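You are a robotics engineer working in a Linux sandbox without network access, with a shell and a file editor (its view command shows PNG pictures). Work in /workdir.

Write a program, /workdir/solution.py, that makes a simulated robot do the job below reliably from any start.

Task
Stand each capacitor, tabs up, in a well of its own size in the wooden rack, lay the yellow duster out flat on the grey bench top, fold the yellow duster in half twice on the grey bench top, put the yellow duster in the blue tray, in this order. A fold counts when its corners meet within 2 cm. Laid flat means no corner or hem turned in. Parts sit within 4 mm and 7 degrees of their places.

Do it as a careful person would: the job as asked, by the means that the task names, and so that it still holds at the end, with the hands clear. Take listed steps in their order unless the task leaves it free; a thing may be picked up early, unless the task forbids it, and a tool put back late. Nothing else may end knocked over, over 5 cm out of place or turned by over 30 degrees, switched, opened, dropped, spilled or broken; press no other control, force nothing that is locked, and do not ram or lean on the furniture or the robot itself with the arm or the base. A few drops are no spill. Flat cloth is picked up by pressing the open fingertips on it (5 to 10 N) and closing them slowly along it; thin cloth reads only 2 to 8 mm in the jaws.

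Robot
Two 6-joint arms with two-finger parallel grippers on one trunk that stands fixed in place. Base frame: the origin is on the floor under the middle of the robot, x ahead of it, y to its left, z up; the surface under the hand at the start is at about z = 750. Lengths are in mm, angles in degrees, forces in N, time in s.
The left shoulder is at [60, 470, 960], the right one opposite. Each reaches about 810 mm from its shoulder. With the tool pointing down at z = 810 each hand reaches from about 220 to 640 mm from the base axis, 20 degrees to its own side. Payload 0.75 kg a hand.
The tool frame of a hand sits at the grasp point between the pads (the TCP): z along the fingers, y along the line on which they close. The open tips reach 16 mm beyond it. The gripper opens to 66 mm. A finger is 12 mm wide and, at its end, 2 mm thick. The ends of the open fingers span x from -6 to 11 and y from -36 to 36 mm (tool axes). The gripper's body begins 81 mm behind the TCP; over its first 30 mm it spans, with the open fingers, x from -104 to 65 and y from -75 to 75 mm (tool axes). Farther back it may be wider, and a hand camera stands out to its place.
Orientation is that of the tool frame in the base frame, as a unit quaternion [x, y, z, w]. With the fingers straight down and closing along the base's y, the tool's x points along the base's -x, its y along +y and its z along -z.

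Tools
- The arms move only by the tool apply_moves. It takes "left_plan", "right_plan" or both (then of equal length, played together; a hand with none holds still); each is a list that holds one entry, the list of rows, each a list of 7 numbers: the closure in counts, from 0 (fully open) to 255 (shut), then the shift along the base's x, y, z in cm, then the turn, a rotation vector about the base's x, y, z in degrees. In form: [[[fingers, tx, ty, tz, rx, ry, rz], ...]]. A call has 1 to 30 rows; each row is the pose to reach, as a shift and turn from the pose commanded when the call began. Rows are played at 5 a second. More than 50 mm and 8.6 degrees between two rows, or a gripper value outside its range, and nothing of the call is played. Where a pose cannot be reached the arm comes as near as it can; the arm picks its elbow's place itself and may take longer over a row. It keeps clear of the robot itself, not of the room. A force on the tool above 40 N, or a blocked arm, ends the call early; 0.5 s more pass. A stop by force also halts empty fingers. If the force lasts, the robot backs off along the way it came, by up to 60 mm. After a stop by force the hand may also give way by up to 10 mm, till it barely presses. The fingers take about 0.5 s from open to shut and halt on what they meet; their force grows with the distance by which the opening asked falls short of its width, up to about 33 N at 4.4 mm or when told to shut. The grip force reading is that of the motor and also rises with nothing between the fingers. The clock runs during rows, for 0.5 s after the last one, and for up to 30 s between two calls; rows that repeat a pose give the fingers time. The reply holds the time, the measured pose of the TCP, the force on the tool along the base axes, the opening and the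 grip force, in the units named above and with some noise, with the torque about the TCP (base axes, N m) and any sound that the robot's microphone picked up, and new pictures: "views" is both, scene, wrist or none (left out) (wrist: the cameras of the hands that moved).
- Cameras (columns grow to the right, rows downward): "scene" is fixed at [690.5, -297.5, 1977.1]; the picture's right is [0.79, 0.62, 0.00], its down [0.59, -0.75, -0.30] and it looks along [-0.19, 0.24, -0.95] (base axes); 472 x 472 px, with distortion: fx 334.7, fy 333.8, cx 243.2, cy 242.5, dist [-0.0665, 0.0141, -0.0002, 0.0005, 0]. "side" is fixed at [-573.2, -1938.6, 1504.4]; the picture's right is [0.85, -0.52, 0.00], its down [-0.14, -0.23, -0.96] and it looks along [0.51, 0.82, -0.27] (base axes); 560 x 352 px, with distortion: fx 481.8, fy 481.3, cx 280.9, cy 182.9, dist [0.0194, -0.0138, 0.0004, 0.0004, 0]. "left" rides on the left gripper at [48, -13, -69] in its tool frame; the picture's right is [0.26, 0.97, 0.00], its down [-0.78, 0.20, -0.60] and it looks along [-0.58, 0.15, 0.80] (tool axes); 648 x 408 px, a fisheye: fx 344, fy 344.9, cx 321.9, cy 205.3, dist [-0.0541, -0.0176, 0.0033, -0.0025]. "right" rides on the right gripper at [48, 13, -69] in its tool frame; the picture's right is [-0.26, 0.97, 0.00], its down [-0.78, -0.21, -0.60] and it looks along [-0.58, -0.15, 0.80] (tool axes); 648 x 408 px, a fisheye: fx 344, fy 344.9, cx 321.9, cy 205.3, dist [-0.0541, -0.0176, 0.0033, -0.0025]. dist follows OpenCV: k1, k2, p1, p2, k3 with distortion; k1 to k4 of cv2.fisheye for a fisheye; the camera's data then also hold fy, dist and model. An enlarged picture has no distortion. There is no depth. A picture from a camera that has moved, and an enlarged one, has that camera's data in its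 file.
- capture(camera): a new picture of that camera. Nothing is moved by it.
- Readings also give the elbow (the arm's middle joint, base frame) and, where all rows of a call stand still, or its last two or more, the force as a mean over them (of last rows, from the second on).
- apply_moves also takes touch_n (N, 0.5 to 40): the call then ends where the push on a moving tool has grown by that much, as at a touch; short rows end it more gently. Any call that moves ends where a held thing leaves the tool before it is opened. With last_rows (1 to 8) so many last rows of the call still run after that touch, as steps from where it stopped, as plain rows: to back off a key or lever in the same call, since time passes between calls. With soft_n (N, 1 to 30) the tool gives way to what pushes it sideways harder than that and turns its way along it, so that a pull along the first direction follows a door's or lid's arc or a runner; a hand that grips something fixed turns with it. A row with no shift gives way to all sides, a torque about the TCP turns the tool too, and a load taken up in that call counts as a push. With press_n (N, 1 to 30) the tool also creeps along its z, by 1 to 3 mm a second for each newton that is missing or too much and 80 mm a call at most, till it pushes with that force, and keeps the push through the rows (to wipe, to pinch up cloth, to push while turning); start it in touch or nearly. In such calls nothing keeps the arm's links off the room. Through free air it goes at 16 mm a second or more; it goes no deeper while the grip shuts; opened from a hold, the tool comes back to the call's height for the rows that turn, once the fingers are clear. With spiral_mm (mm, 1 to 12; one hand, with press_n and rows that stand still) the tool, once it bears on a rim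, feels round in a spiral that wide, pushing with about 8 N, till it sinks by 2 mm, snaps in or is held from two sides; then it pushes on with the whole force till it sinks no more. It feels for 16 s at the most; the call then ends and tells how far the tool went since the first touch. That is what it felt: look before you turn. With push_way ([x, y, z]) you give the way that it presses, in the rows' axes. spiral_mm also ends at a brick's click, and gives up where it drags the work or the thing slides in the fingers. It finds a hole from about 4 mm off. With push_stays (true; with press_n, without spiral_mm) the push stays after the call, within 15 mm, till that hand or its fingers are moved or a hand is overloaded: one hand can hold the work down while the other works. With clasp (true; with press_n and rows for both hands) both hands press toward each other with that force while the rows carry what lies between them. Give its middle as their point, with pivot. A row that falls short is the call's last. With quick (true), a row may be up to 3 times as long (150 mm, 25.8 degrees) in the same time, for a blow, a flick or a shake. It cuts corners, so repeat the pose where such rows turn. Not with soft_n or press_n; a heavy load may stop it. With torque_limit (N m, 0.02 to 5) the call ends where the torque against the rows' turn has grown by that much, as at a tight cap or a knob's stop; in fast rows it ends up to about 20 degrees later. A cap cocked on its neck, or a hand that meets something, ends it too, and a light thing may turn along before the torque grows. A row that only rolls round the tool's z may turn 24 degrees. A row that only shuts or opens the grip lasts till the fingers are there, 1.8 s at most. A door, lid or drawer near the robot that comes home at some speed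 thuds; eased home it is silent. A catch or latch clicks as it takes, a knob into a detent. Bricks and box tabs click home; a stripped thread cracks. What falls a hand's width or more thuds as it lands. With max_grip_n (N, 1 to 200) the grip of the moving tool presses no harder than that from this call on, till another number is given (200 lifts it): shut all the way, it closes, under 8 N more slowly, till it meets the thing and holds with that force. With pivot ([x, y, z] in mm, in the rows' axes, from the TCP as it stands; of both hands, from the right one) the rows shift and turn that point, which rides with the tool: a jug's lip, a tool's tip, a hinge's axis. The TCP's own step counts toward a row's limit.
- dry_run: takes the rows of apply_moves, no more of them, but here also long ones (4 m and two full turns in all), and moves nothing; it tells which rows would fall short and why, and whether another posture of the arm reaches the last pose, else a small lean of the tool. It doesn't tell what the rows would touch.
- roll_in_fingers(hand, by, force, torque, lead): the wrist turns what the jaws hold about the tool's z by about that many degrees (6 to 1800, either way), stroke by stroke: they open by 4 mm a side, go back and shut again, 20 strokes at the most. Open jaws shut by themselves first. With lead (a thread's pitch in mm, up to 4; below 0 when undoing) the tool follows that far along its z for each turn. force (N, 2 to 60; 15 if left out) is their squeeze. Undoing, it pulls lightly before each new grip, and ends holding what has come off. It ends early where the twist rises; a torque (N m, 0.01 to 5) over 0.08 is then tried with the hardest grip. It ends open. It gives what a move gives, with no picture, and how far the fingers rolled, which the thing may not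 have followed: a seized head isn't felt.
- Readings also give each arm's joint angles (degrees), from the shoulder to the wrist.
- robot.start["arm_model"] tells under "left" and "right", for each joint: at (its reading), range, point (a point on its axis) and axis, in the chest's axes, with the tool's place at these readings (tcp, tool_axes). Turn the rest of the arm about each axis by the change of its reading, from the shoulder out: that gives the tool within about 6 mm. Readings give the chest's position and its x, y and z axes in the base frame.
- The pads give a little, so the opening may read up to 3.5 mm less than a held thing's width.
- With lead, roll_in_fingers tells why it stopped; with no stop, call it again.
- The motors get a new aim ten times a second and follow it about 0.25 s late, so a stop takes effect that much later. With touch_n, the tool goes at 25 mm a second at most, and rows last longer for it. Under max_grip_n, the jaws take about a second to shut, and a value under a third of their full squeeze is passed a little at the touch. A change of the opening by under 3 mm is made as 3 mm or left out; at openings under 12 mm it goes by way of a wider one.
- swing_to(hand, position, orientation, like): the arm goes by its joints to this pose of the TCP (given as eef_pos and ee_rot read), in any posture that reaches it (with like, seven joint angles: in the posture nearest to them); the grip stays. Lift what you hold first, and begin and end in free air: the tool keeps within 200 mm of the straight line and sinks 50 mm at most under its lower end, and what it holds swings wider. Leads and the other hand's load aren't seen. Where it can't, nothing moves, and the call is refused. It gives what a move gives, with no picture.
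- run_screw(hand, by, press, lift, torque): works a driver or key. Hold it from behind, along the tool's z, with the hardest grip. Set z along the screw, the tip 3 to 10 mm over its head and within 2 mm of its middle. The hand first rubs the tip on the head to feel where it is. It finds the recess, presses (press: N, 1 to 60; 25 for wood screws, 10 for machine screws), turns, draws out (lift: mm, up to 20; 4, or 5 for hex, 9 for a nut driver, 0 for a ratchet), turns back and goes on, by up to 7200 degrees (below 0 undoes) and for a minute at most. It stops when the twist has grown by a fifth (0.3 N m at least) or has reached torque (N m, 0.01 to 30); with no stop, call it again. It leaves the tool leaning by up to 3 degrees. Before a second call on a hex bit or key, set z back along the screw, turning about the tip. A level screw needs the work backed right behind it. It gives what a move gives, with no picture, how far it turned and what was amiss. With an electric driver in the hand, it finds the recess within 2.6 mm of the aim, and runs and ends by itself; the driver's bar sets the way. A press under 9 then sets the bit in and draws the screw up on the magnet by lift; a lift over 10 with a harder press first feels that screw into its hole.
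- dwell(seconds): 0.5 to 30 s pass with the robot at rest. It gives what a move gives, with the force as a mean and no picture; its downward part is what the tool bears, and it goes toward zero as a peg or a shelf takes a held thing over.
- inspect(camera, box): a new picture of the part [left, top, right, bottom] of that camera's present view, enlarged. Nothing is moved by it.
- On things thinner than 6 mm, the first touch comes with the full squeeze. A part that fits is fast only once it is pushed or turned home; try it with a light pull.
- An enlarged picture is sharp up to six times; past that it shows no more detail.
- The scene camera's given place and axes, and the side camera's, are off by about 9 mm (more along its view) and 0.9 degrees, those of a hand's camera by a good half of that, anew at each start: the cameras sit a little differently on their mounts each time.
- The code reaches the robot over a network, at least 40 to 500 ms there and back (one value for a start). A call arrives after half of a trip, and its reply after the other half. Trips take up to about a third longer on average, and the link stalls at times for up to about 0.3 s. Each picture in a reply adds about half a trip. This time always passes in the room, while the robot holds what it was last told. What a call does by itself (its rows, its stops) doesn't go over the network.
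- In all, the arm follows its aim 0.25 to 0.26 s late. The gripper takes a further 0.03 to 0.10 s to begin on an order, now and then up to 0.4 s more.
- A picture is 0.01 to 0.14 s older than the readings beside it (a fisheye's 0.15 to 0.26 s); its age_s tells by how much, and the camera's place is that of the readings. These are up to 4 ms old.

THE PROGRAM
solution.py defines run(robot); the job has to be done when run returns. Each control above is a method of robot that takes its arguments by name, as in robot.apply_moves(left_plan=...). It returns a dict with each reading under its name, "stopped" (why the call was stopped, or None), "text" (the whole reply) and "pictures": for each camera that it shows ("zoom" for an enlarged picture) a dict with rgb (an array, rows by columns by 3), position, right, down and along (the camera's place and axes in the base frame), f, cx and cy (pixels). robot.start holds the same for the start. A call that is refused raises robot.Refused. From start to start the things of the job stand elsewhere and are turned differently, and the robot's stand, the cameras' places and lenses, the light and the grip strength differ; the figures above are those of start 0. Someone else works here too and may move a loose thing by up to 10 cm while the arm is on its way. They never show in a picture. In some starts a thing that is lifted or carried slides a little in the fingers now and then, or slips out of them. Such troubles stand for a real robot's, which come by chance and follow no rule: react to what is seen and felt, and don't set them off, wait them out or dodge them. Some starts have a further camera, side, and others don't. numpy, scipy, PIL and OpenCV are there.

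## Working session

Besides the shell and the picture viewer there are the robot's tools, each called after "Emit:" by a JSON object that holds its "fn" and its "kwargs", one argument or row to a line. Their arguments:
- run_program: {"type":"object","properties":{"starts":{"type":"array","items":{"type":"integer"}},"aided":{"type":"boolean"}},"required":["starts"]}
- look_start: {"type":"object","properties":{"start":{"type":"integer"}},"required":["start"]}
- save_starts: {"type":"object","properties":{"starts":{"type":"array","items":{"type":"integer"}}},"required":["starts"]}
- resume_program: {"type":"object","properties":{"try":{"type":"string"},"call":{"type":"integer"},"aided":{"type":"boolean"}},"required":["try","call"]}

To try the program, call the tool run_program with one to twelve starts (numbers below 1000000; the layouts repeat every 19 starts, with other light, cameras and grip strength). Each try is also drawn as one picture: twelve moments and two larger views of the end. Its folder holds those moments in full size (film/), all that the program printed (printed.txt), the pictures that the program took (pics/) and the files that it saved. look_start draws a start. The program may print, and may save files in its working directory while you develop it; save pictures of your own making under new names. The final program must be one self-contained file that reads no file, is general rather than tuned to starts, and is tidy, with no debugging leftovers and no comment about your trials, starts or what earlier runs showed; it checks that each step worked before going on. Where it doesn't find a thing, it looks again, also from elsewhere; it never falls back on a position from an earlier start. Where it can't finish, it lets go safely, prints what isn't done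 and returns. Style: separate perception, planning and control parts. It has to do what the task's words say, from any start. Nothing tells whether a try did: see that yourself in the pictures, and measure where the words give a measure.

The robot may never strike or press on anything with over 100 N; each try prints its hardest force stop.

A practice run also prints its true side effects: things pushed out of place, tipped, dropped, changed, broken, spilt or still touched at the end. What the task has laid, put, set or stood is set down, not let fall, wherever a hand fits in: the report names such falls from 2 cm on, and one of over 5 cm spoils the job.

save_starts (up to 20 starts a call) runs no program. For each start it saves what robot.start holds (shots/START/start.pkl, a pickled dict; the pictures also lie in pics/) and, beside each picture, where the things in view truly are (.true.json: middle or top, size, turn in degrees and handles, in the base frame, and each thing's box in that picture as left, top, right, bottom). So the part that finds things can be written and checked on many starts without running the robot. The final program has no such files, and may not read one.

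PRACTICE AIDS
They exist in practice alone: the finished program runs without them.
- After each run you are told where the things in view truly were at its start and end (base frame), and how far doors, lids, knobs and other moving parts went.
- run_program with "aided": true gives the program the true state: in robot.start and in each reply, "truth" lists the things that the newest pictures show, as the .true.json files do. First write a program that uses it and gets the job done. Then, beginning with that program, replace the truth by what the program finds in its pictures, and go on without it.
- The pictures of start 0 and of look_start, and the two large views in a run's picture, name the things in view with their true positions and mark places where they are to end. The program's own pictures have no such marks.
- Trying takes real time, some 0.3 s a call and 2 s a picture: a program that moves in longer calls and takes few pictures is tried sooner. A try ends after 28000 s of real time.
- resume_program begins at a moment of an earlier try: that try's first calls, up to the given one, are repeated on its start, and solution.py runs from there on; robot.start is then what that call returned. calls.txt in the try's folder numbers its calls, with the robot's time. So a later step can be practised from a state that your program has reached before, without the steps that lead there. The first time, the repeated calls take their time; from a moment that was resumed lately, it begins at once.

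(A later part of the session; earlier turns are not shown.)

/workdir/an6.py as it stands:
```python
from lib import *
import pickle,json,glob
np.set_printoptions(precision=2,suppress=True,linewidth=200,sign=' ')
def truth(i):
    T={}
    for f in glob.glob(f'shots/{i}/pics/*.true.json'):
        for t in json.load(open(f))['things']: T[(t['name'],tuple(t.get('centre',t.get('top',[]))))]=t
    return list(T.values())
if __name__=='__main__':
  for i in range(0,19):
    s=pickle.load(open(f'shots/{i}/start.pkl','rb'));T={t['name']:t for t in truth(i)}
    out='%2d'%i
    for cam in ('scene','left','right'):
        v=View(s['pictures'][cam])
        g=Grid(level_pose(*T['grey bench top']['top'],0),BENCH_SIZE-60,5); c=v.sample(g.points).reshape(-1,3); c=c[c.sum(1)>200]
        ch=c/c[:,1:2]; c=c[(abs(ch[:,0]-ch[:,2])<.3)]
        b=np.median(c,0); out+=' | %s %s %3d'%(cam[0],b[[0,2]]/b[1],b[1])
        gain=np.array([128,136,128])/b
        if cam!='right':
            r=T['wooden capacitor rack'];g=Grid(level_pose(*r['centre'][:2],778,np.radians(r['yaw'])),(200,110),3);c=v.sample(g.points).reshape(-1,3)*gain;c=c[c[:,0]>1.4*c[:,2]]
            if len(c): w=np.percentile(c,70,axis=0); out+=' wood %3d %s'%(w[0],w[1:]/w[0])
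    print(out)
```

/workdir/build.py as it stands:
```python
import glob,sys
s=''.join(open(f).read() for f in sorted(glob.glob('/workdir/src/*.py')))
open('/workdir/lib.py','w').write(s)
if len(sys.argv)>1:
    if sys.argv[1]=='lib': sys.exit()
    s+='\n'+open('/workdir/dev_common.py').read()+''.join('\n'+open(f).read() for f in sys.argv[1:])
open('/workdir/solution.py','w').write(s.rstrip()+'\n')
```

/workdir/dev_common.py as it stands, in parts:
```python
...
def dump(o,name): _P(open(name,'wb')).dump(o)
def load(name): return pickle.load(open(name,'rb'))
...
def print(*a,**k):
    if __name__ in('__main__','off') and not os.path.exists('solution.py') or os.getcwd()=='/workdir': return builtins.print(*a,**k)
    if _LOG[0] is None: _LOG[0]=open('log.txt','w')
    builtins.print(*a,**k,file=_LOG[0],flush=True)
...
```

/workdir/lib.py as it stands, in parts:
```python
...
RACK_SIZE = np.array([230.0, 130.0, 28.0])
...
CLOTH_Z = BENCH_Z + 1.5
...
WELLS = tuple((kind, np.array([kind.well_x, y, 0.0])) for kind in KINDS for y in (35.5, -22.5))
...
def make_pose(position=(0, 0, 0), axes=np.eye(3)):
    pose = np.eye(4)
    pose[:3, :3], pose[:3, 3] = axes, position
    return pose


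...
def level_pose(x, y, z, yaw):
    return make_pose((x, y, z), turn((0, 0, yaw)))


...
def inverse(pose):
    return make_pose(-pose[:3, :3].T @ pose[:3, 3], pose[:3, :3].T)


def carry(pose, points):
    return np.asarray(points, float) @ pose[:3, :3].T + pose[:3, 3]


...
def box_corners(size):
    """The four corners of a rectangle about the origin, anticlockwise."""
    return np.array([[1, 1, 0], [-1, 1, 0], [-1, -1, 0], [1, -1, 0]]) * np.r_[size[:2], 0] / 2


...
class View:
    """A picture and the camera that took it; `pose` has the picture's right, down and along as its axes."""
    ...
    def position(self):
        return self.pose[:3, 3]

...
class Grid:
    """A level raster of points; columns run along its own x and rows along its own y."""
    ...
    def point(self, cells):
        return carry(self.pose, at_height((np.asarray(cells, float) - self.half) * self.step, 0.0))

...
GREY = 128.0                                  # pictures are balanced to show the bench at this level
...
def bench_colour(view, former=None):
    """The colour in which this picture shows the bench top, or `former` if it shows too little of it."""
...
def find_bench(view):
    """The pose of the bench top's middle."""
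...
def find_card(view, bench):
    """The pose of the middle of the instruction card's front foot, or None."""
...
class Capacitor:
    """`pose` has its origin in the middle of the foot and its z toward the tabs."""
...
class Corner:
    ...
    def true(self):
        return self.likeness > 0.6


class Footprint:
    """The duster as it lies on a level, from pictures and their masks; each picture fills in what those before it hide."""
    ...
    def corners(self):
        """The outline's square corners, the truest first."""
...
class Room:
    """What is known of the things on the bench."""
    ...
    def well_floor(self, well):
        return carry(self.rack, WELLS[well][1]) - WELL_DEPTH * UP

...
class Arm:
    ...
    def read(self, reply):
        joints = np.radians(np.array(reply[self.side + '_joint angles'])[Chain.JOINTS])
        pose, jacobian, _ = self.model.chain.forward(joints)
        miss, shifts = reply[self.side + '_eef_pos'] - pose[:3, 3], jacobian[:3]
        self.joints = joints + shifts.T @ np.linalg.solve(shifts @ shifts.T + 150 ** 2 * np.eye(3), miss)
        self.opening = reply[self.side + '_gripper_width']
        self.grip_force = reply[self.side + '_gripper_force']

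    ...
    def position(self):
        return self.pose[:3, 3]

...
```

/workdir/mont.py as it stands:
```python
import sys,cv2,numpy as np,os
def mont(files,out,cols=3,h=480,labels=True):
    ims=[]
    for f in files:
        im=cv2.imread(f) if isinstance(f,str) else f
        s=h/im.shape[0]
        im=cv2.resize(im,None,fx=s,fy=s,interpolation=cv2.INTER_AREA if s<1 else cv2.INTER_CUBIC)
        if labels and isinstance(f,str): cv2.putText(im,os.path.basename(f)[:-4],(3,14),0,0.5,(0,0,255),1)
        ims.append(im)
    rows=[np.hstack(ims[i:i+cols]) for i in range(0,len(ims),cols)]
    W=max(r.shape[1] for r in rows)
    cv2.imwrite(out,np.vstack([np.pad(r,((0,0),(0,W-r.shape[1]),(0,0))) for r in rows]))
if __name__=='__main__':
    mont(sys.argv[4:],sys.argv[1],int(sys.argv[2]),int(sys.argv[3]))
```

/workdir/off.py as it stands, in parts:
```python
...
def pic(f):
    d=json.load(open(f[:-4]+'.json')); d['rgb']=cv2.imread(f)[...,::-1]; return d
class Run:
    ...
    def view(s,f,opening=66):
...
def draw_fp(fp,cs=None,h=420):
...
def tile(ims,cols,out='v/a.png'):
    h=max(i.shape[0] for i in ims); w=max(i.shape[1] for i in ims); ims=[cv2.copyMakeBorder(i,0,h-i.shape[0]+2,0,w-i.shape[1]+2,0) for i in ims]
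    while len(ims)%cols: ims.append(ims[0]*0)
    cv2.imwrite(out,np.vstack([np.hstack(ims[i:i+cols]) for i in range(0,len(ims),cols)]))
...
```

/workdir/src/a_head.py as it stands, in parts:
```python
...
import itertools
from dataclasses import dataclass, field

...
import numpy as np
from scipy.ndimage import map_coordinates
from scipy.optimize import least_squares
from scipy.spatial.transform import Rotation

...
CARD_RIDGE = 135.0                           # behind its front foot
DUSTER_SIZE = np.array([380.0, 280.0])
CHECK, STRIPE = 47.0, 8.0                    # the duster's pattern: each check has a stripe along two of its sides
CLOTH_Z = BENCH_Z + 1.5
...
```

```bash
cd /workdir && cat src/c_perception.py | head -150; cat shots/13/pics/000_scene.true.json 2>/dev/null | head -5; ls shots/13 shots/13/pics
```

```text
# ======================================================================================================
# Perception: colours, edges, and the fixed things
# ======================================================================================================

GREY = 128.0                                  # pictures are balanced to show the bench at this level
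FINGER_LEVEL = 90.0
FINGER_CORNER = np.array([7.0, 33.3, 16.0])   # of an open finger, in the tool frame


def bench_colour(view, former=None):
    """The colour in which this picture shows the bench top, or `former` if it shows too little of it."""
    colours = view.sample(Grid(level_pose(560, 115, BENCH_Z, 0), (600, 960), 6).points).reshape(-1, 3)
    colours = colours[colours.min(1) > 50] if former is None else view.rgb[::4, ::4].reshape(-1, 3)
    guess = np.array([0.99, 1.0, 0.92]) if former is None else former / former[1]
    colours = colours[(colours[:, 1] > 70) & (colours[:, 1] < 225)]
    for tolerance in ((0.13, 0.06, 0.035) if former is None else (0.035,)):
        alike = colours[np.abs(colours / colours[:, 1:2] - guess).max(1) < tolerance]
        if len(alike) < 300:
            return guess * GREY if former is None else former
        colour = np.median(alike, 0)
        guess = colour / colour[1]
    return colour if former is None else former / former[1] * colour[1]


def ramp(value, low, high):
    return np.clip((value - low) / (high - low), 0, 1)


def shares(rgb):
    """Green and blue as shares of red."""
    return rgb[..., 1] / (rgb[..., 0] + 1), rgb[..., 2] / (rgb[..., 0] + 1)


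def bright_wood(rgb):
    green, blue = shares(rgb)
    return ramp(rgb[..., 0], 95, 135) * ramp(-np.abs(blue - 0.53), -0.2, -0.12) * ramp(-np.abs(green - 0.77), -0.14, -0.08)


def bench_grey(rgb):
    level = rgb.mean(-1)
    return ramp(-np.ptp(rgb, axis=-1) / (level + 1), -0.075, -0.04) * ramp(level, 65, 90) * ramp(-level, -190, -165)


def blueness(rgb):
    return (rgb[..., 2] - rgb[..., 0]) / (rgb[..., 2] + rgb[..., 0] + 20)


def smooth(image, sigma):
    return cv2.GaussianBlur(np.asarray(image, np.float32), (0, 0), sigma)


def softened(misses, scale):
    """Misses whose squares grow only slowly past `scale`, so that stray ones count little."""
    return np.sign(misses) * scale * np.sqrt(np.log1p((misses / scale) ** 2))


def values_at(image, pixels, outside=np.nan):
    where = [pixels[..., 1], pixels[..., 0]]
    if image.ndim == 2:
        return map_coordinates(np.asarray(image, np.float32), where, order=1, cval=outside)
    return np.stack([values_at(image[..., i], pixels, outside) for i in range(image.shape[2])], -1)


@dataclass
class Edges:
    """Where a picture shows the edges of a model."""
    pixels: np.ndarray
    normals: np.ndarray
    found: np.ndarray
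    before: np.ndarray
    after: np.ndarray

    def misses(self, view, points):
        return np.sum((view.project(points[self.found]) - self.pixels[self.found]) * self.normals[self.found], 1)


def snap_to_edges(view, points, tangents, outwards, reach, step_of, least):
    """Searches `reach` mm across each model edge for the greatest `step_of(inner colour, outer colour)`."""
    pixels = view.project(points)
    along = unit(view.project(points + 0.3 * tangents) - pixels)
    normals = np.stack([along[:, 1], -along[:, 0]], 1)
    normals *= np.sign(np.sum(normals * (view.project(points + 0.3 * outwards) - pixels), 1))[:, None]
    span = max(2.0, reach * view.focal[0] / np.median(np.linalg.norm(points - view.position, axis=1)))
    offsets = np.arange(-span - 1, span + 1.01, 0.25)
    profiles = values_at(smooth(view.rgb, 0.6), pixels[:, None] + offsets[:, None] * normals[:, None])
    inside = ~np.isnan(profiles).any((1, 2))
    profiles = np.nan_to_num(profiles)
    steps = step_of(profiles[:, :-8], profiles[:, 8:])
    best, rows = steps.argmax(1), np.arange(len(points))
    found = inside & (best > 0) & (best < steps.shape[1] - 1) & (steps[rows, best] > least)
    best = np.clip(best, 1, steps.shape[1] - 2)
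    low, top, high = (steps[rows, best + i] for i in (-1, 0, 1))
    offset = offsets[best + 4] + 0.25 * np.clip(0.5 * (low - high) / (low - 2 * top + high - 1e-9), -1, 1)
    return Edges(pixels + offset[:, None] * normals, normals, found, profiles[rows, best], profiles[rows, best + 8])


def circle(radius, count):
    """Points, tangents and outward directions."""
    outwards = heading(np.arange(count) * 2 * np.pi / count)
    return radius * outwards, np.cross(UP, outwards), outwards


def outline(corners, spacing, trim):
    """Points, tangents and outward directions along the sides of an anticlockwise polygon."""
    points, tangents = [], []
    for first, second in zip(corners, np.roll(corners, -1, 0)):
        lengths = np.arange(trim, np.linalg.norm(second - first) - trim, spacing)
        points.append(first + lengths[:, None] * unit(second - first))
        tangents.append(np.tile(unit(second - first), (len(lengths), 1)))
    tangents = np.vstack(tangents)
    return np.vstack(points), tangents, np.cross(tangents, UP)


def best_match(view, evidence, template, guess, span, yaws):
    """The level pose near `guess` at which `template`, a Grid with weights, gathers the most evidence."""
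    grid, weights = template
    best = (-np.inf, None)
    for yaw in yaws:
        area = Grid(guess @ level_pose(0, 0, 0, yaw), 2 * grid.half * grid.step + 2 * span, grid.step)
        scores = cv2.matchTemplate(view.sample(area.points, evidence), weights.astype(np.float32), cv2.TM_CCORR)
        _, score, _, cell = cv2.minMaxLoc(scores)
        if score > best[0]:
            best = (score, make_pose(area.point(np.array(cell) + grid.half), area.pose[:3, :3]))
    return best[0] / np.abs(weights).sum(), best[1]


def within(points, size, grow=0.0):
    return np.all(np.abs(points[..., :2]) < np.asarray(size[:2]) / 2 + grow, -1)


def rack_template(step):
    grid = Grid(np.eye(4), RACK_SIZE + 30, step)
    weights = np.where(within(grid.local, RACK_SIZE), 1.0, -1.0)
    for kind, centre in WELLS:
        weights[flat_distance(grid.local, centre) < kind.radius] = -2.0
    return grid, weights


def rack_edges():
    """Points, tangents and directions toward the wood, and what each lies on: a well, a label, the top or the foot."""
    parts = [(*circle(kind.radius + WELL_PLAY, 40), centre, 'well') for kind, centre in WELLS]
    parts += [(*outline(box_corners(LABEL_SIZE), 2.4, 1.7), (kind.well_x, LABEL_Y, 0), 'label') for kind in KINDS]
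    points, tangents, outwards = outline(box_corners(RACK_SIZE), 5, 9)
    parts += [(points, tangents, -outwards, -drop * UP, name) for drop, name in ((0, 'top'), (RACK_SIZE[2] - 1, 'foot'))]
    return (np.vstack([part[0] + part[3] for part in parts]), np.vstack([part[1] for part in parts]),
            np.vstack([part[2] for part in parts]), np.concatenate([[part[4]] * len(part[0]) for part in parts]))


def wood_evidence(view, hidden):
{"time_s": 0.0, "things": [{"name": "wooden capacitor rack", "centre": [621.0, 366.0, 764.0], "size": [230.0, 130.0, 28.0], "yaw": -72.0, "tilt": 0, "foot_top_z": [750.0, 778.0], "box": [254, 274, 324, 329]}, {"name": "blue capacitor", "centre": [427.0, 353.0, 782.0], "size": [25.0, 25.0, 64.0], "yaw": -123.0, "tilt": 0, "foot_top_z": [750.0, 814.0], "box": [313, 254, 323, 262]}, {"name": "blue capacitor", "centre": [353.0, 551.0, 782.0], "size": [25.0, 25.0, 64.0], "yaw": -109.0, "tilt": 0, "foot_top_z": [750.0, 814.0], "box": [367, 272, 377, 280]}, {"name": "white capacitor", "centre": [352.0, 221.0, 785.0], "size": [30.0, 30.0, 71.0], "yaw": -55.0, "tilt": 0, "foot_top_z": [750.0, 821.0], "box": [297, 216, 308, 227]}, {"name": "white capacitor", "centre": [349.0, 462.0, 785.0], "size": [30.0, 30.0, 71.0], "yaw": -62.0, "tilt": 0, "foot_top_z": [750.0, 821.0], "box": [347, 255, 359, 264]}, {"name": "silver capacitor", "centre": [417.0, 456.0, 789.0], "size": [35.0, 35.0, 79.0], "yaw": -81.0, "tilt": 0, "foot_top_z": [750.0, 829.0], "box": [334, 268, 346, 278]}, {"name": "silver capacitor", "centre": [478.0, 445.0, 789.0], "size": [35.0, 35.0, 79.0], "yaw": -80.0, "tilt": 0, "foot_top_z": [750.0, 829.0], "box": [323, 279, 337, 289]}, {"name": "black capacitor", "centre": [476.0, 505.0, 793.0], "size": [40.0, 40.0, 87.0], "yaw": -93.0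, "tilt": 0, "foot_top_z": [750.0, 837.0], "box": [335, 288, 352, 300]}, {"name": "black capacitor", "centre": [310.0, 282.0, 793.0], "size": [40.0, 40.0, 87.0], "yaw": -96.0, "tilt": 0, "foot_top_z": [750.0, 837.0], "box": [315, 215, 330, 229]}, {"name": "yellow duster", "centre": [431.0, 66.0, 768.0], "corners": [[346.0, 163.0, 752.0], [328.0, 13.0, 765.0], [569.0, 37.0, 763.0], [536.0, 117.0, 766.0]], "top_z": 810.0, "own_corners": [[517.0, 90.0, 751.0], [569.0, 37.0, 763.0], [298.0, 75.0, 752.0], [399.0, 164.0, 751.0]], "lies_open": 0.26, "box": [229, 184, 290, 243]}, {"name": "grey bench top", "top": [600.0, 115.0, 750.0], "size": [1040.0, 680.0], "yaw": 90.0}, {"name": "duster tray", "top": [450.0, -250.0, 754.0], "size": [224.0, 274.0], "yaw": -90.0}, {"name": "blue tray", "centre": [450.0, -250.0, 765.0], "size": [230.0, 280.0, 30.0], "yaw": -90.0, "tilt": 0, "foot_top_z": [750.0, 780.0], "box": [148, 126, 235, 211]}]}shots/13:
pics
start.pkl

shots/13/pics:
000_left.json
000_left.png
000_left.true.json
000_right.json
000_right.png
000_right.true.json
000_scene.json
000_scene.png
000_scene.true.json
000_side.json
000_side.png
000_side.true.json
```

```bash
cd /workdir && python3 build.py lib && ls runs/014_start13/pics | head -20; ls runs/016_start13/pics; ls runs/012_start13 | head -30; cat an28.py | head -40; python3 - <<'E'
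import json
for s in range(19):
    t=json.load(open(f'shots/{s}/pics/000_scene.true.json'))['things']
    d={x['name']:x for x in t}
    r=d['wooden capacitor rack']; u=d['yellow duster']
    card=[x for x in t if 'card' in x['name'] or 'leaf' in x['name']]
    print(s,r['centre'][:2],r['yaw'],u['centre'][:2],u['own_corners'][3],d['blue tray']['centre'][:2],[(c['centre'],c['yaw']) for c in card])
E
```

```text
309_scene.json
309_scene.png
310_zoom.json
310_zoom.png
313_left.json
313_left.png
316_left.json
316_left.png
318_left.json
318_left.png
321_zoom.json
321_zoom.png
322_zoom.json
322_zoom.png
324_zoom.json
324_zoom.png
325_zoom.json
325_zoom.png
328_right.json
328_right.png
328_zoom.json
328_zoom.png
331_zoom.json
331_zoom.png
332_zoom.json
332_zoom.png
333_right.json
333_right.png
335_right.json
335_right.png
337_right.json
337_right.png
339_right.json
339_right.png
341_zoom.json
341_zoom.png
342_zoom.json
342_zoom.png
344_zoom.json
344_zoom.png
345_zoom.json
345_zoom.png
348_zoom.json
348_zoom.png
349_zoom.json
349_zoom.png
352_zoom.json
352_zoom.png
353_zoom.json
353_zoom.png
358_left.json
358_left.png
360_left.json
360_left.png
362_zoom.json
362_zoom.png
363_zoom.json
363_zoom.png
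366_zoom.json
366_zoom.png
367_zoom.json
367_zoom.png
calls.txt
film
film.png
log.txt
pics
printed.txt
racked.pkl
solution.py
surveyed.pkl
from off import *
rig,E=load_state(None,'runs/018_start13/flat.pkl')
Pl=load('runs/018_start13/plays.pkl')+load('runs/017_start13/plays.pkl')
X=[];Y=[];G=[]
for side,aim,q,F,T in Pl:
    if aim is None: continue
    arm=getattr(rig,side); J=arm.model.chain.forward(q)[1].copy(); J[:3]/=1000
    tau=J.T@np.r_[F,T]; d=np.degrees(q-aim); X.append(tau);Y.append(d);G.append(arm.model.chain.weight_torques(q))
X,Y,G=map(np.array,(X,Y,G))
for j in range(6):
    A=np.c_[X[:,j],G[:,j],np.ones(len(X))]; c=np.linalg.lstsq(A,Y[:,j],rcond=None)[0]
    print(j,c.round(3).tolist(),'res',np.std(A@c-Y[:,j]).round(3),'tau range',X[:,j].min().round(2),X[:,j].max().round(2),'d range',Y[:,j].min().round(2),Y[:,j].max().round(2))
print(rig.left.friction.terms)
0 [533.0, 343.0] -85.0 [431.0, 66.0] [399.0, 164.0, 751.0] [450.0, -250.0] []
1 [519.0, 316.0] -86.0 [431.0, 66.0] [399.0, 164.0, 751.0] [450.0, -250.0] []
2 [529.0, 416.0] -71.0 [381.0, 66.0] [349.0, 164.0, 751.0] [400.0, -250.0] []
3 [545.0, 391.0] -105.0 [431.0, 66.0] [399.0, 164.0, 751.0] [450.0, -250.0] []
4 [592.0, 443.0] -109.0 [431.0, 66.0] [399.0, 164.0, 751.0] [450.0, -250.0] []
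5 [629.0, 302.0] -88.0 [431.0, 66.0] [399.0, 164.0, 751.0] [450.0, -250.0] [([820.0, 381.0, 883.0], -89.0)]
6 [562.0, 388.0] -101.0 [431.0, 66.0] [399.0, 164.0, 751.0] [450.0, -250.0] []
7 [582.0, 376.0] -111.0 [431.0, 66.0] [399.0, 164.0, 751.0] [450.0, -250.0] []
8 [565.0, 334.0] -87.0 [381.0, 66.0] [349.0, 164.0, 751.0] [400.0, -250.0] []
9 [608.0, 343.0] -65.0 [431.0, 66.0] [399.0, 164.0, 751.0] [450.0, -250.0] []
10 [543.0, 396.0] -104.0 [381.0, 66.0] [349.0, 164.0, 751.0] [400.0, -250.0] []
11 [512.0, 438.0] -109.0 [381.0, 66.0] [349.0, 164.0, 751.0] [400.0, -250.0] []
12 [529.0, 356.0] -83.0 [431.0, 66.0] [399.0, 164.0, 751.0] [450.0, -250.0] []
13 [621.0, 366.0] -72.0 [431.0, 66.0] [399.0, 164.0, 751.0] [450.0, -250.0] []
14 [555.0, 318.0] -60.0 [431.0, 66.0] [399.0, 164.0, 751.0] [450.0, -250.0] []
15 [529.0, 408.0] -92.0 [431.0, 66.0] [399.0, 164.0, 751.0] [450.0, -250.0] [([731.0, 383.0, 883.0], -86.0)]
16 [515.0, 363.0] -81.0 [381.0, 66.0] [349.0, 164.0, 751.0] [400.0, -250.0] []
17 [556.0, 330.0] -70.0 [381.0, 66.0] [349.0, 164.0, 751.0] [400.0, -250.0] [([778.0, 401.0, 883.0], -90.0)]
18 [554.0, 444.0] -103.0 [381.0, 66.0] [349.0, 164.0, 751.0] [400.0, -250.0] []
```

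```bash
cd /workdir && cat > an36.py <<'E'
from off import *
ims=[]
for s in (13,0):
    r=Run(f'012_start{s}','surveyed')
    fs=[f for f in r.files if 'scene' in f or 'zoom' in f]
    for f in fs[:8]:
        v=View(pic(f))
        if np.linalg.norm(v.position-r.rig.scene_given[:3,3])<5 and 'scene' in f: last=f
    v=r.view(last); fp=Footprint([(v,v.hidden)],Grid(level_pose(431,66,CLOTH_Z,0),(400,400),1.0)); ims.append(draw_fp(fp))
r=Run('014_start13','trail','014_start13')
for c in sorted(r.bycall)[:2]:
    v=r.view(c); print(c,v.side)
    fp=Footprint([(v,v.hidden)],Grid(level_pose(431,66,CLOTH_Z,0),(400,400),1.0)); ims.append(draw_fp(fp))
tile(ims,4)
E
python3 an36.py; sed -n 1,400p runs/014_start13/calls.txt | tail -50 | head -20
```

```text
268 scene
269 scene
255 414.7 s apply_moves
256 414.8 s capture
257 417.2 s apply_moves
258 417.4 s capture
259 419.8 s apply_moves
260 419.9 s capture
261 423.1 s apply_moves
262 423.3 s capture
263 425.5 s apply_moves
264 425.7 s capture
265 428.1 s apply_moves
266 428.3 s capture
267 434.7 s apply_moves
268 434.9 s capture
269 435.2 s inspect
270 438.8 s apply_moves
271 441.9 s apply_moves
272 442.0 s capture
273 444.1 s apply_moves
274 445.8 s apply_moves
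```

View /workdir/v/a.png

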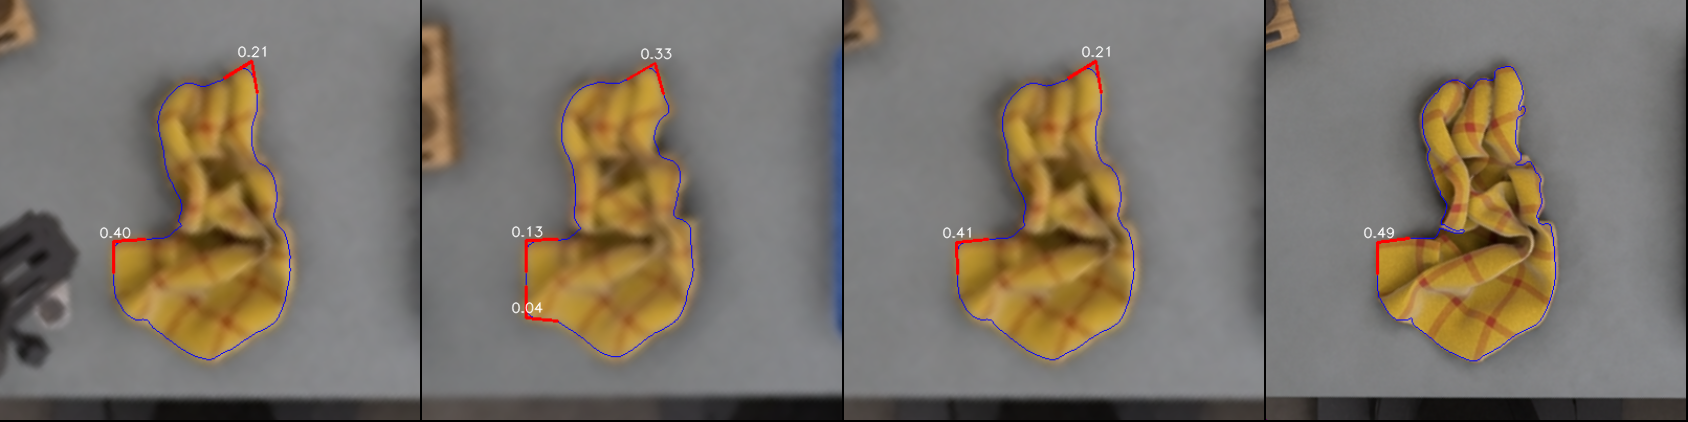

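```bash
cd /workdir && cat an32.py; cat build.py; cat lg.sh; cat runs/016_start13/log.txt | cut -c1-260; sed -n 150,303p src/c_perception.py | grep -n "^def \|^class "
```

```text
from off import *
exec(open('dev_k0.py').read()); 
rig,E=load_state(None,'runs/022_start13/hang.pkl'); L,R=rig.arms; room=E['room']
from scipy.spatial import cKDTree
def pair_gap(pl,pr): return cKDTree(carry(pl,hand_points(5))).query(carry(pr,hand_points(5)))[0].min()
def chk(path,w):
    for x,z,yaw,l,dw in path:
        ps=[tp((x,20+s*(w/2+dw),z),-s*yaw,l) for s in(1,-1)]
        print((x,z,yaw,l),[round(ease_of(a.model,p)) for a,p in zip((L,R),ps)],[round(room.clearance(p)) for p in ps],round(pair_gap(*ps)), np.degrees(R.model.joints_for(ps[1])).round() if R.model.joints_for(ps[1]) is not None else None)
if __name__=='__main__':
    chk([(450,1150,15,55,0),(245,1140,15,45,0),(630,764,15,35,0),(640,758,15,35,0)],204)
    chk([(300,755,135,0,0),(310,850,115,25,3),(330,1000,90,45,8),(245,1135,90,45,8),(258,1100,90,45,8),(300,1062,90,45,8),(445,930,75,40,8),(578,800,55,34,6),(612,766,45,32,2),(622,758,45,32,0)],224)
import glob,sys
s=''.join(open(f).read() for f in sorted(glob.glob('/workdir/src/*.py')))
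open('/workdir/lib.py','w').write(s)
if len(sys.argv)>1:
    if sys.argv[1]=='lib': sys.exit()
    s+='\n'+open('/workdir/dev_common.py').read()+''.join('\n'+open(f).read() for f in sys.argv[1:])
open('/workdir/solution.py','w').write(s.rstrip()+'\n')
#!/bin/bash
# lg.sh run : compact log
date; cut -c1-${2:-210} runs/$1/log.txt | sed 's/ gf [0-9.]* F \[[^]]*\]//g; s/ stopped None//; s/  */ /g'
hung call 286 t 471.1 corners [[320, 35, 1058], [347, 41, 1337], [375, -2, 961], [327, 93, 853]] open 0.15 top 1337.0 L [  352.    23.  1319.] 1.6 R [ 347. -158.  862.] 65.9
    closed t 479.0 stopped None l op 1.6 gf 7.3 F [-1.3, 0.8, -1.5] tip [  350.6    22.6  1320.8] r op 1.6 gf 32.8 F [2.9, 3.3, -0.2] tip [ 325.4  109.5  864.6]
    both t 483.0 stopped None l op 1.6 gf 7.7 F [3.8, -3.1, 1.9] tip [  401.4   258.1  1049.3] r op 1.6 gf 32.8 F [1.2, 0.7, 0.2] tip [ 399.  -129.9 1051.2]
slack call 296 t 483.0 corners [[445, 136, 827], [401, 263, 1076], [426, -76, 1036], [398, -134, 1043]] open 0.26 top 1076.0 L [  401.   258.  1049.] 1.6 R [ 399. -130. 1051.] 1.6
    both t 485.4 stopped None l op 1.6 gf 7.5 F [-3.2, 0.1, -3.2] tip [  468.    300.3  1019.9] r op 1.6 gf 32.6 F [0.0, 0.1, -1.2] tip [ 471.  -134.8 1019.5]
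taut call 299 t 485.4 corners [[539, 154, 824], [468, 304, 1047], [412, 39, 808], [469, -139, 1012]] open 0.29 top 1047.0 L [  468.   300.  1020.] 1.6 R [ 471. -135. 1020.] 1.6
laid call 302 t 489.8 corners [[481, 161, 751], [298, 312, 801], [374, 36, 751], [286, -120, 771]] open 0.48 top 802.0 L [ 290.  317.  774.] 1.6 R [ 290. -115.  776.] 1.6
released call 306 t 494.3 corners [[481, 164, 751], [250, 334, 780], [374, 36, 751], [286, -120, 771]] open 0.5 top 795.0 L [ 330.  199.  936.] 29.7 R [ 290. -115.  776.] 1.6
STATE released call 307 t 494.3 real 72
aim 2 [ 346.62   37.84  757.27] -3.5736688153736065
    touch t 501.0 stopped None l op 29.7 gf 0.2 F [-1.6, 4.9, 0.6] tip [ 348.8   39.5  754.7] r op 1.6 gf 33.5 F [0.4, 1.6, -0.2] tip [ 290.1 -114.3  776.1]
    pressed t 502.7 stopped None l op 30.0 gf 0.8 F [-5.5, 10.2, 11.6] tip [ 351.7   35.   755.1] r op 1.6 gf 33.4 F [-0.1, 1.1, -0.2] tip [ 290.  -114.2  776.1]
    closed t 505.6 stopped None l op 1.6 gf 33.7 F [-1.8, 4.6, 11.7] tip [ 352.9   32.7  755. ] r op 1.6 gf 33.0 F [0.3, 1.3, -0.7] tip [ 290.3 -114.2  776.3]
    lifted t 507.0 stopped None l op 1.6 gf 33.2 F [2.3, -4.3, -5.3] tip [ 348.    38.9  755.1] r op 1.6 gf 32.6 F [0.2, 1.4, 0.1] tip [ 290.3 -114.2  776.3]
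pinched call 316 t 507.0 corners [[482, 149, 751], [247, 316, 778], [378, 24, 751], [286, -120, 772]] open 0.51 top 789.0 L [ 348.   39.  755.] 1.6 R [ 290. -114.  776.] 1.6
    both t 512.5 stopped None l op 1.9 gf 32.8 F [-0.9, -24.9, -3.6] tip [  458.4   104.1  1156.1] r op 1.6 gf 32.9 F [-5.1, 17.4, -8.8] tip [ 457.2  -69.4 1152.1]
edge call 320 t 512.5 corners [[430, 24, 1042], [510, 103, 835], [447, -89, 886], [457, -71, 1143]] open 0.13 top 1174.0 L [  458.   104.  1156.] 1.9 R [ 457.  -69. 1152.] 1.6
STATE edge call 321 t 512.5 real 120
1:def wood_evidence(view, hidden):
6:def search_rack(view, guess, span, turns, hidden=None):
13:def aim_at_rack(view, rack, hidden=None):
29:class Sighting:
41:def fit_rack(view, guess, level, hidden=None):
73:def find_bench(view):
83:def find_tray(view, guess, span, turns):
108:def find_card(view, bench):
133:def find_fingertips(views):
```

```bash
cd /workdir && python3 mont.py v/a.png 4 330 runs/016_start13/pics/3{10,13,16}*.png $(ls runs/016_start13/pics/*.png | sed -n 2,12p) 2>&1 | tail -1; ls runs/016_start13/pics/*.png
```

```text
AttributeError: 'NoneType' object has no attribute 'shape'
runs/016_start13/pics/328_zoom.png
runs/016_start13/pics/331_zoom.png
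runs/016_start13/pics/332_zoom.png
runs/016_start13/pics/333_right.png
runs/016_start13/pics/335_right.png
runs/016_start13/pics/337_right.png
runs/016_start13/pics/339_right.png
runs/016_start13/pics/341_zoom.png
runs/016_start13/pics/342_zoom.png
runs/016_start13/pics/344_zoom.png
runs/016_start13/pics/345_zoom.png
runs/016_start13/pics/348_zoom.png
runs/016_start13/pics/349_zoom.png
runs/016_start13/pics/352_zoom.png
runs/016_start13/pics/353_zoom.png
runs/016_start13/pics/358_left.png
runs/016_start13/pics/360_left.png
runs/016_start13/pics/362_zoom.png
runs/016_start13/pics/363_zoom.png
runs/016_start13/pics/366_zoom.png
runs/016_start13/pics/367_zoom.png
```

```bash
cd /workdir/runs/016_start13/pics && python3 ../../../mont.py ../../../v/a.png 4 300 331_zoom.png 332_zoom.png 333_right.png 335_right.png 345_zoom.png 344_zoom.png 348_zoom.png 352_zoom.png
```

```text
(no output)
```

View /workdir/v/a.png

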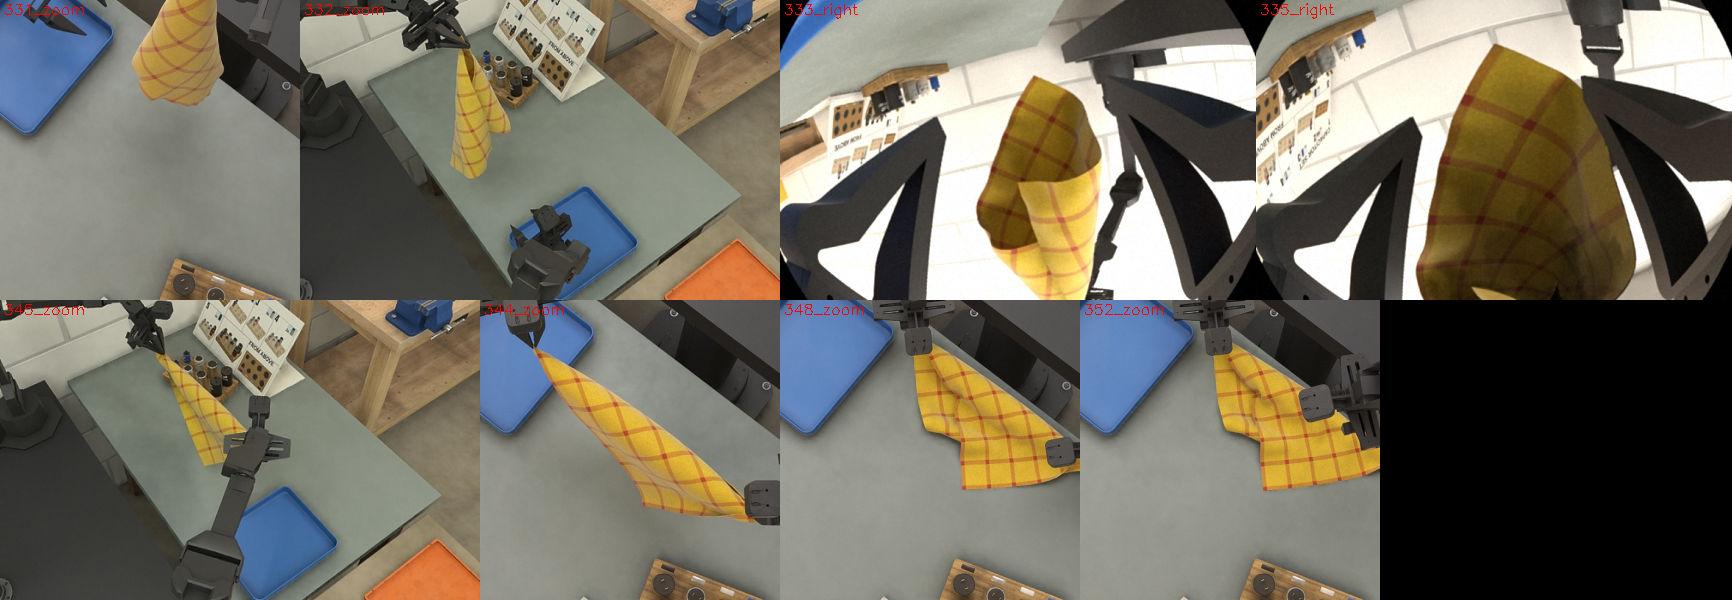

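```bash
cd /workdir && cat > an37.py <<'E'
from off import *
import pickle
rooms={}
for s in range(19):
    st=pickle.load(open(f'shots/{s}/start.pkl','rb'))
    v=View(st['pictures']['scene']); v.rgb*=GREY/bench_colour(v)
    t={x['name']:x for x in json.load(open(f'shots/{s}/pics/000_scene.true.json'))['things']}
    room=Room(); b=find_bench(v); card=find_card(v,b)
    tb=t['grey bench top']['top']; room.bench=level_pose(tb[0],tb[1],750,0)
    fix=room.bench@inverse(b); room.card=None if card is None else fix@card
    r=t['wooden capacitor rack']; room.rack=level_pose(*r['centre'][:2],778,np.radians(r['yaw'])); room.tray=level_pose(*t['blue tray']['centre'][:2],780,0)
    room.capacitors=[Capacitor(k,make_pose(room.well_floor(w)),w) for w,(k,_) in enumerate(WELLS)]
    rooms[s]=room
    rc=carry(room.rack,box_corners(RACK_SIZE)); i=np.argsort(rc[:,1])[:2]
    ce=carry(room.card,[(0,-210,0),(0,210,0)]) if card is not None else None
    print(s,'front',tb[0]-340,'rack',rc[i,:2].round().tolist(),'card',None if ce is None else ce[:,:2].round().tolist(), 'cam',v.position.round())
dump(rooms,'rooms.pkl')
E
python3 an37.py
```

```text
0 front 260.0 rack [[478.0, 223.0], [608.0, 234.0]] card [[721.0, 149.0], [675.0, 567.0]] cam [ 690. -298. 1977.]
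1 front 260.0 rack [[462.0, 197.0], [592.0, 206.0]] card [[717.0, 132.0], [763.0, 550.0]] cam [   55.   176.  1971.]
2 front 210.0 rack [[505.0, 286.0], [628.0, 328.0]] card [[664.0, 191.0], [652.0, 611.0]] cam [ 746.  -32. 2022.]
3 front 260.0 rack [[578.0, 263.0], [452.0, 297.0]] card [[667.0, 126.0], [743.0, 540.0]] cam [  754.   232.  2037.]
4 front 260.0 rack [[616.0, 313.0], [493.0, 355.0]] card [[749.0, 171.0], [737.0, 591.0]] cam [  729.    66.  2053.]
5 front 260.0 rack [[568.0, 185.0], [698.0, 189.0]] card [[732.0, 165.0], [736.0, 585.0]] cam [  831.   214.  2002.]
6 front 260.0 rack [[604.0, 263.0], [476.0, 288.0]] card [[726.0, 137.0], [730.0, 557.0]] cam [  733.   198.  2046.]
7 front 260.0 rack [[601.0, 245.0], [480.0, 292.0]] card [[712.0, 86.0], [716.0, 506.0]] cam [ 742. -248. 1956.]
8 front 210.0 rack [[506.0, 216.0], [636.0, 223.0]] card [[682.0, 128.0], [682.0, 548.0]] cam [ 623. -188. 1986.]
9 front 260.0 rack [[598.0, 211.0], [716.0, 266.0]] card [[760.0, 180.0], [764.0, 600.0]] cam [ 575.  -60. 2062.]
10 front 210.0 rack [[578.0, 269.0], [452.0, 300.0]] card [[699.0, 160.0], [695.0, 580.0]] cam [ -32.  126. 2337.]
11 front 210.0 rack [[536.0, 308.0], [413.0, 350.0]] card [[681.0, 117.0], [677.0, 537.0]] cam [-137.   12. 1476.]
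12 front 260.0 rack [[478.0, 234.0], [608.0, 250.0]] card [[724.0, 82.0], [666.0, 498.0]] cam [ 883.  -72. 1991.]
13 front 260.0 rack [[595.0, 237.0], [718.0, 277.0]] card [[738.0, 171.0], [742.0, 591.0]] cam [  704.   217.  2042.]
14 front 260.0 rack [[556.0, 186.0], [669.0, 251.0]] card [[740.0, 148.0], [736.0, 568.0]] cam [  682.    31.  2036.]
15 front 260.0 rack [[590.0, 291.0], [460.0, 295.0]] card [[648.0, 174.0], [622.0, 594.0]] cam [  773.   136.  2040.]
16 front 210.0 rack [[469.0, 239.0], [597.0, 260.0]] card [[647.0, 171.0], [639.0, 591.0]] cam [  753.   203.  2025.]
17 front 210.0 rack [[534.0, 200.0], [656.0, 244.0]] card [[678.0, 200.0], [678.0, 620.0]] cam [ 890. -121. 1942.]
18 front 210.0 rack [[591.0, 317.0], [465.0, 347.0]] card [[690.0, 169.0], [694.0, 589.0]] cam [ 820.  -28. 1990.]
```

```bash
cd /workdir
python3 - <<'E'
import re
p='src/a_head.py'; s=open(p).read()
s=s.replace("DUSTER_SIZE = np.array([380.0, 280.0])","DUSTER_SIZE = np.array([392.0, 294.0])")
s=s.replace("CHECK, STRIPE = 47.0, 8.0 ","CHECK, STRIPE = 48.7, 8.0 ")
s=s.replace("from dataclasses import dataclass, field","from dataclasses import dataclass, field, replace")
s=s.replace("from scipy.ndimage import map_coordinates\n","from scipy.ndimage import label, map_coordinates\n")
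s=s.replace("from scipy.spatial.transform import Rotation","from scipy.spatial import cKDTree\nfrom scipy.spatial.transform import Rotation")
open(p,'w').write(s)
E
grep -n "label" src/*.py | head; cat > an38.py <<'E'
from off import *
import pickle
# true size of the flat duster from truth logs
for r in ('053_start13',):
    print([l[:200] for l in open(f'runs/{r}/log.txt') if 'dragged' in l or 'folded' in l])
r=Run('053_start13','dragged')
print(sorted(r.bycall))
v=r.view(406); fp=Footprint([(v,v.hidden)],Grid(level_pose(460,20,CLOTH_Z,0),(480,400),1.0))
for c in fp.corners(): print(c.point.round(1),c.likeness)
print(fp.area, 392*294)
tile([draw_fp(fp)],1)
E
python3 build.py lib; python3 an38.py
```

```text
src/a_head.py:12:from scipy.ndimage import label, map_coordinates
src/c_perception.py:141:    """Points, tangents and directions toward the wood, and what each lies on: a well, a label, the top or the foot."""
src/c_perception.py:143:    parts += [(*outline(box_corners(LABEL_SIZE), 2.4, 1.7), (kind.well_x, LABEL_Y, 0), 'label') for kind in KINDS]
['dragged call 406 t 675.7 corners [[657, -131, 751], [663, 165, 752], [269, 175, 751], [262, -117, 760]] open 1.0 top 761.0 L [  258.   502.  1021.] 40.2 R [ 277. -440. 1003.] 39.7\n', 'STATE dragged call 406 t 675.7 real 125\n', 'folded call 419 t 708.0 corners [[479, -122, 751], [476, 173, 753], [474, 173, 751], [471, -124, 751]] open 0.51 top 768.0 L [  257.   499.  1024.] 30.0 R [ 277. -440. 1001.] 30.2\n', 'STATE folded call 419 t 708.0 real 183\n', 'folded call 439 t 742.5 corners [[482, 93, 754], [473, 121, 755], [475, 120, 751], [466, 114, 751]] open 0.26 top 772.0 L [  258.   499.  1021.] 30.0 R [ 278. -441. 1004.] 30.5\n', 'STATE folded2 call 440 t 742.5 real 320\n']
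[367, 378, 387, 389, 391, 393, 399, 406, 415, 419, 427, 429, 430, 431, 432, 434, 435, 436, 439, 440, 441]
[ 258.4 -117.1  751.5] 0.9287690173600339
[ 655.  -132.1  751.5] 0.9103687969103832
[ 269.3  175.   751.5] 0.9076782368804901
[ 662.   163.1  751.5] 0.8901786173676091
117506.0 115248
```

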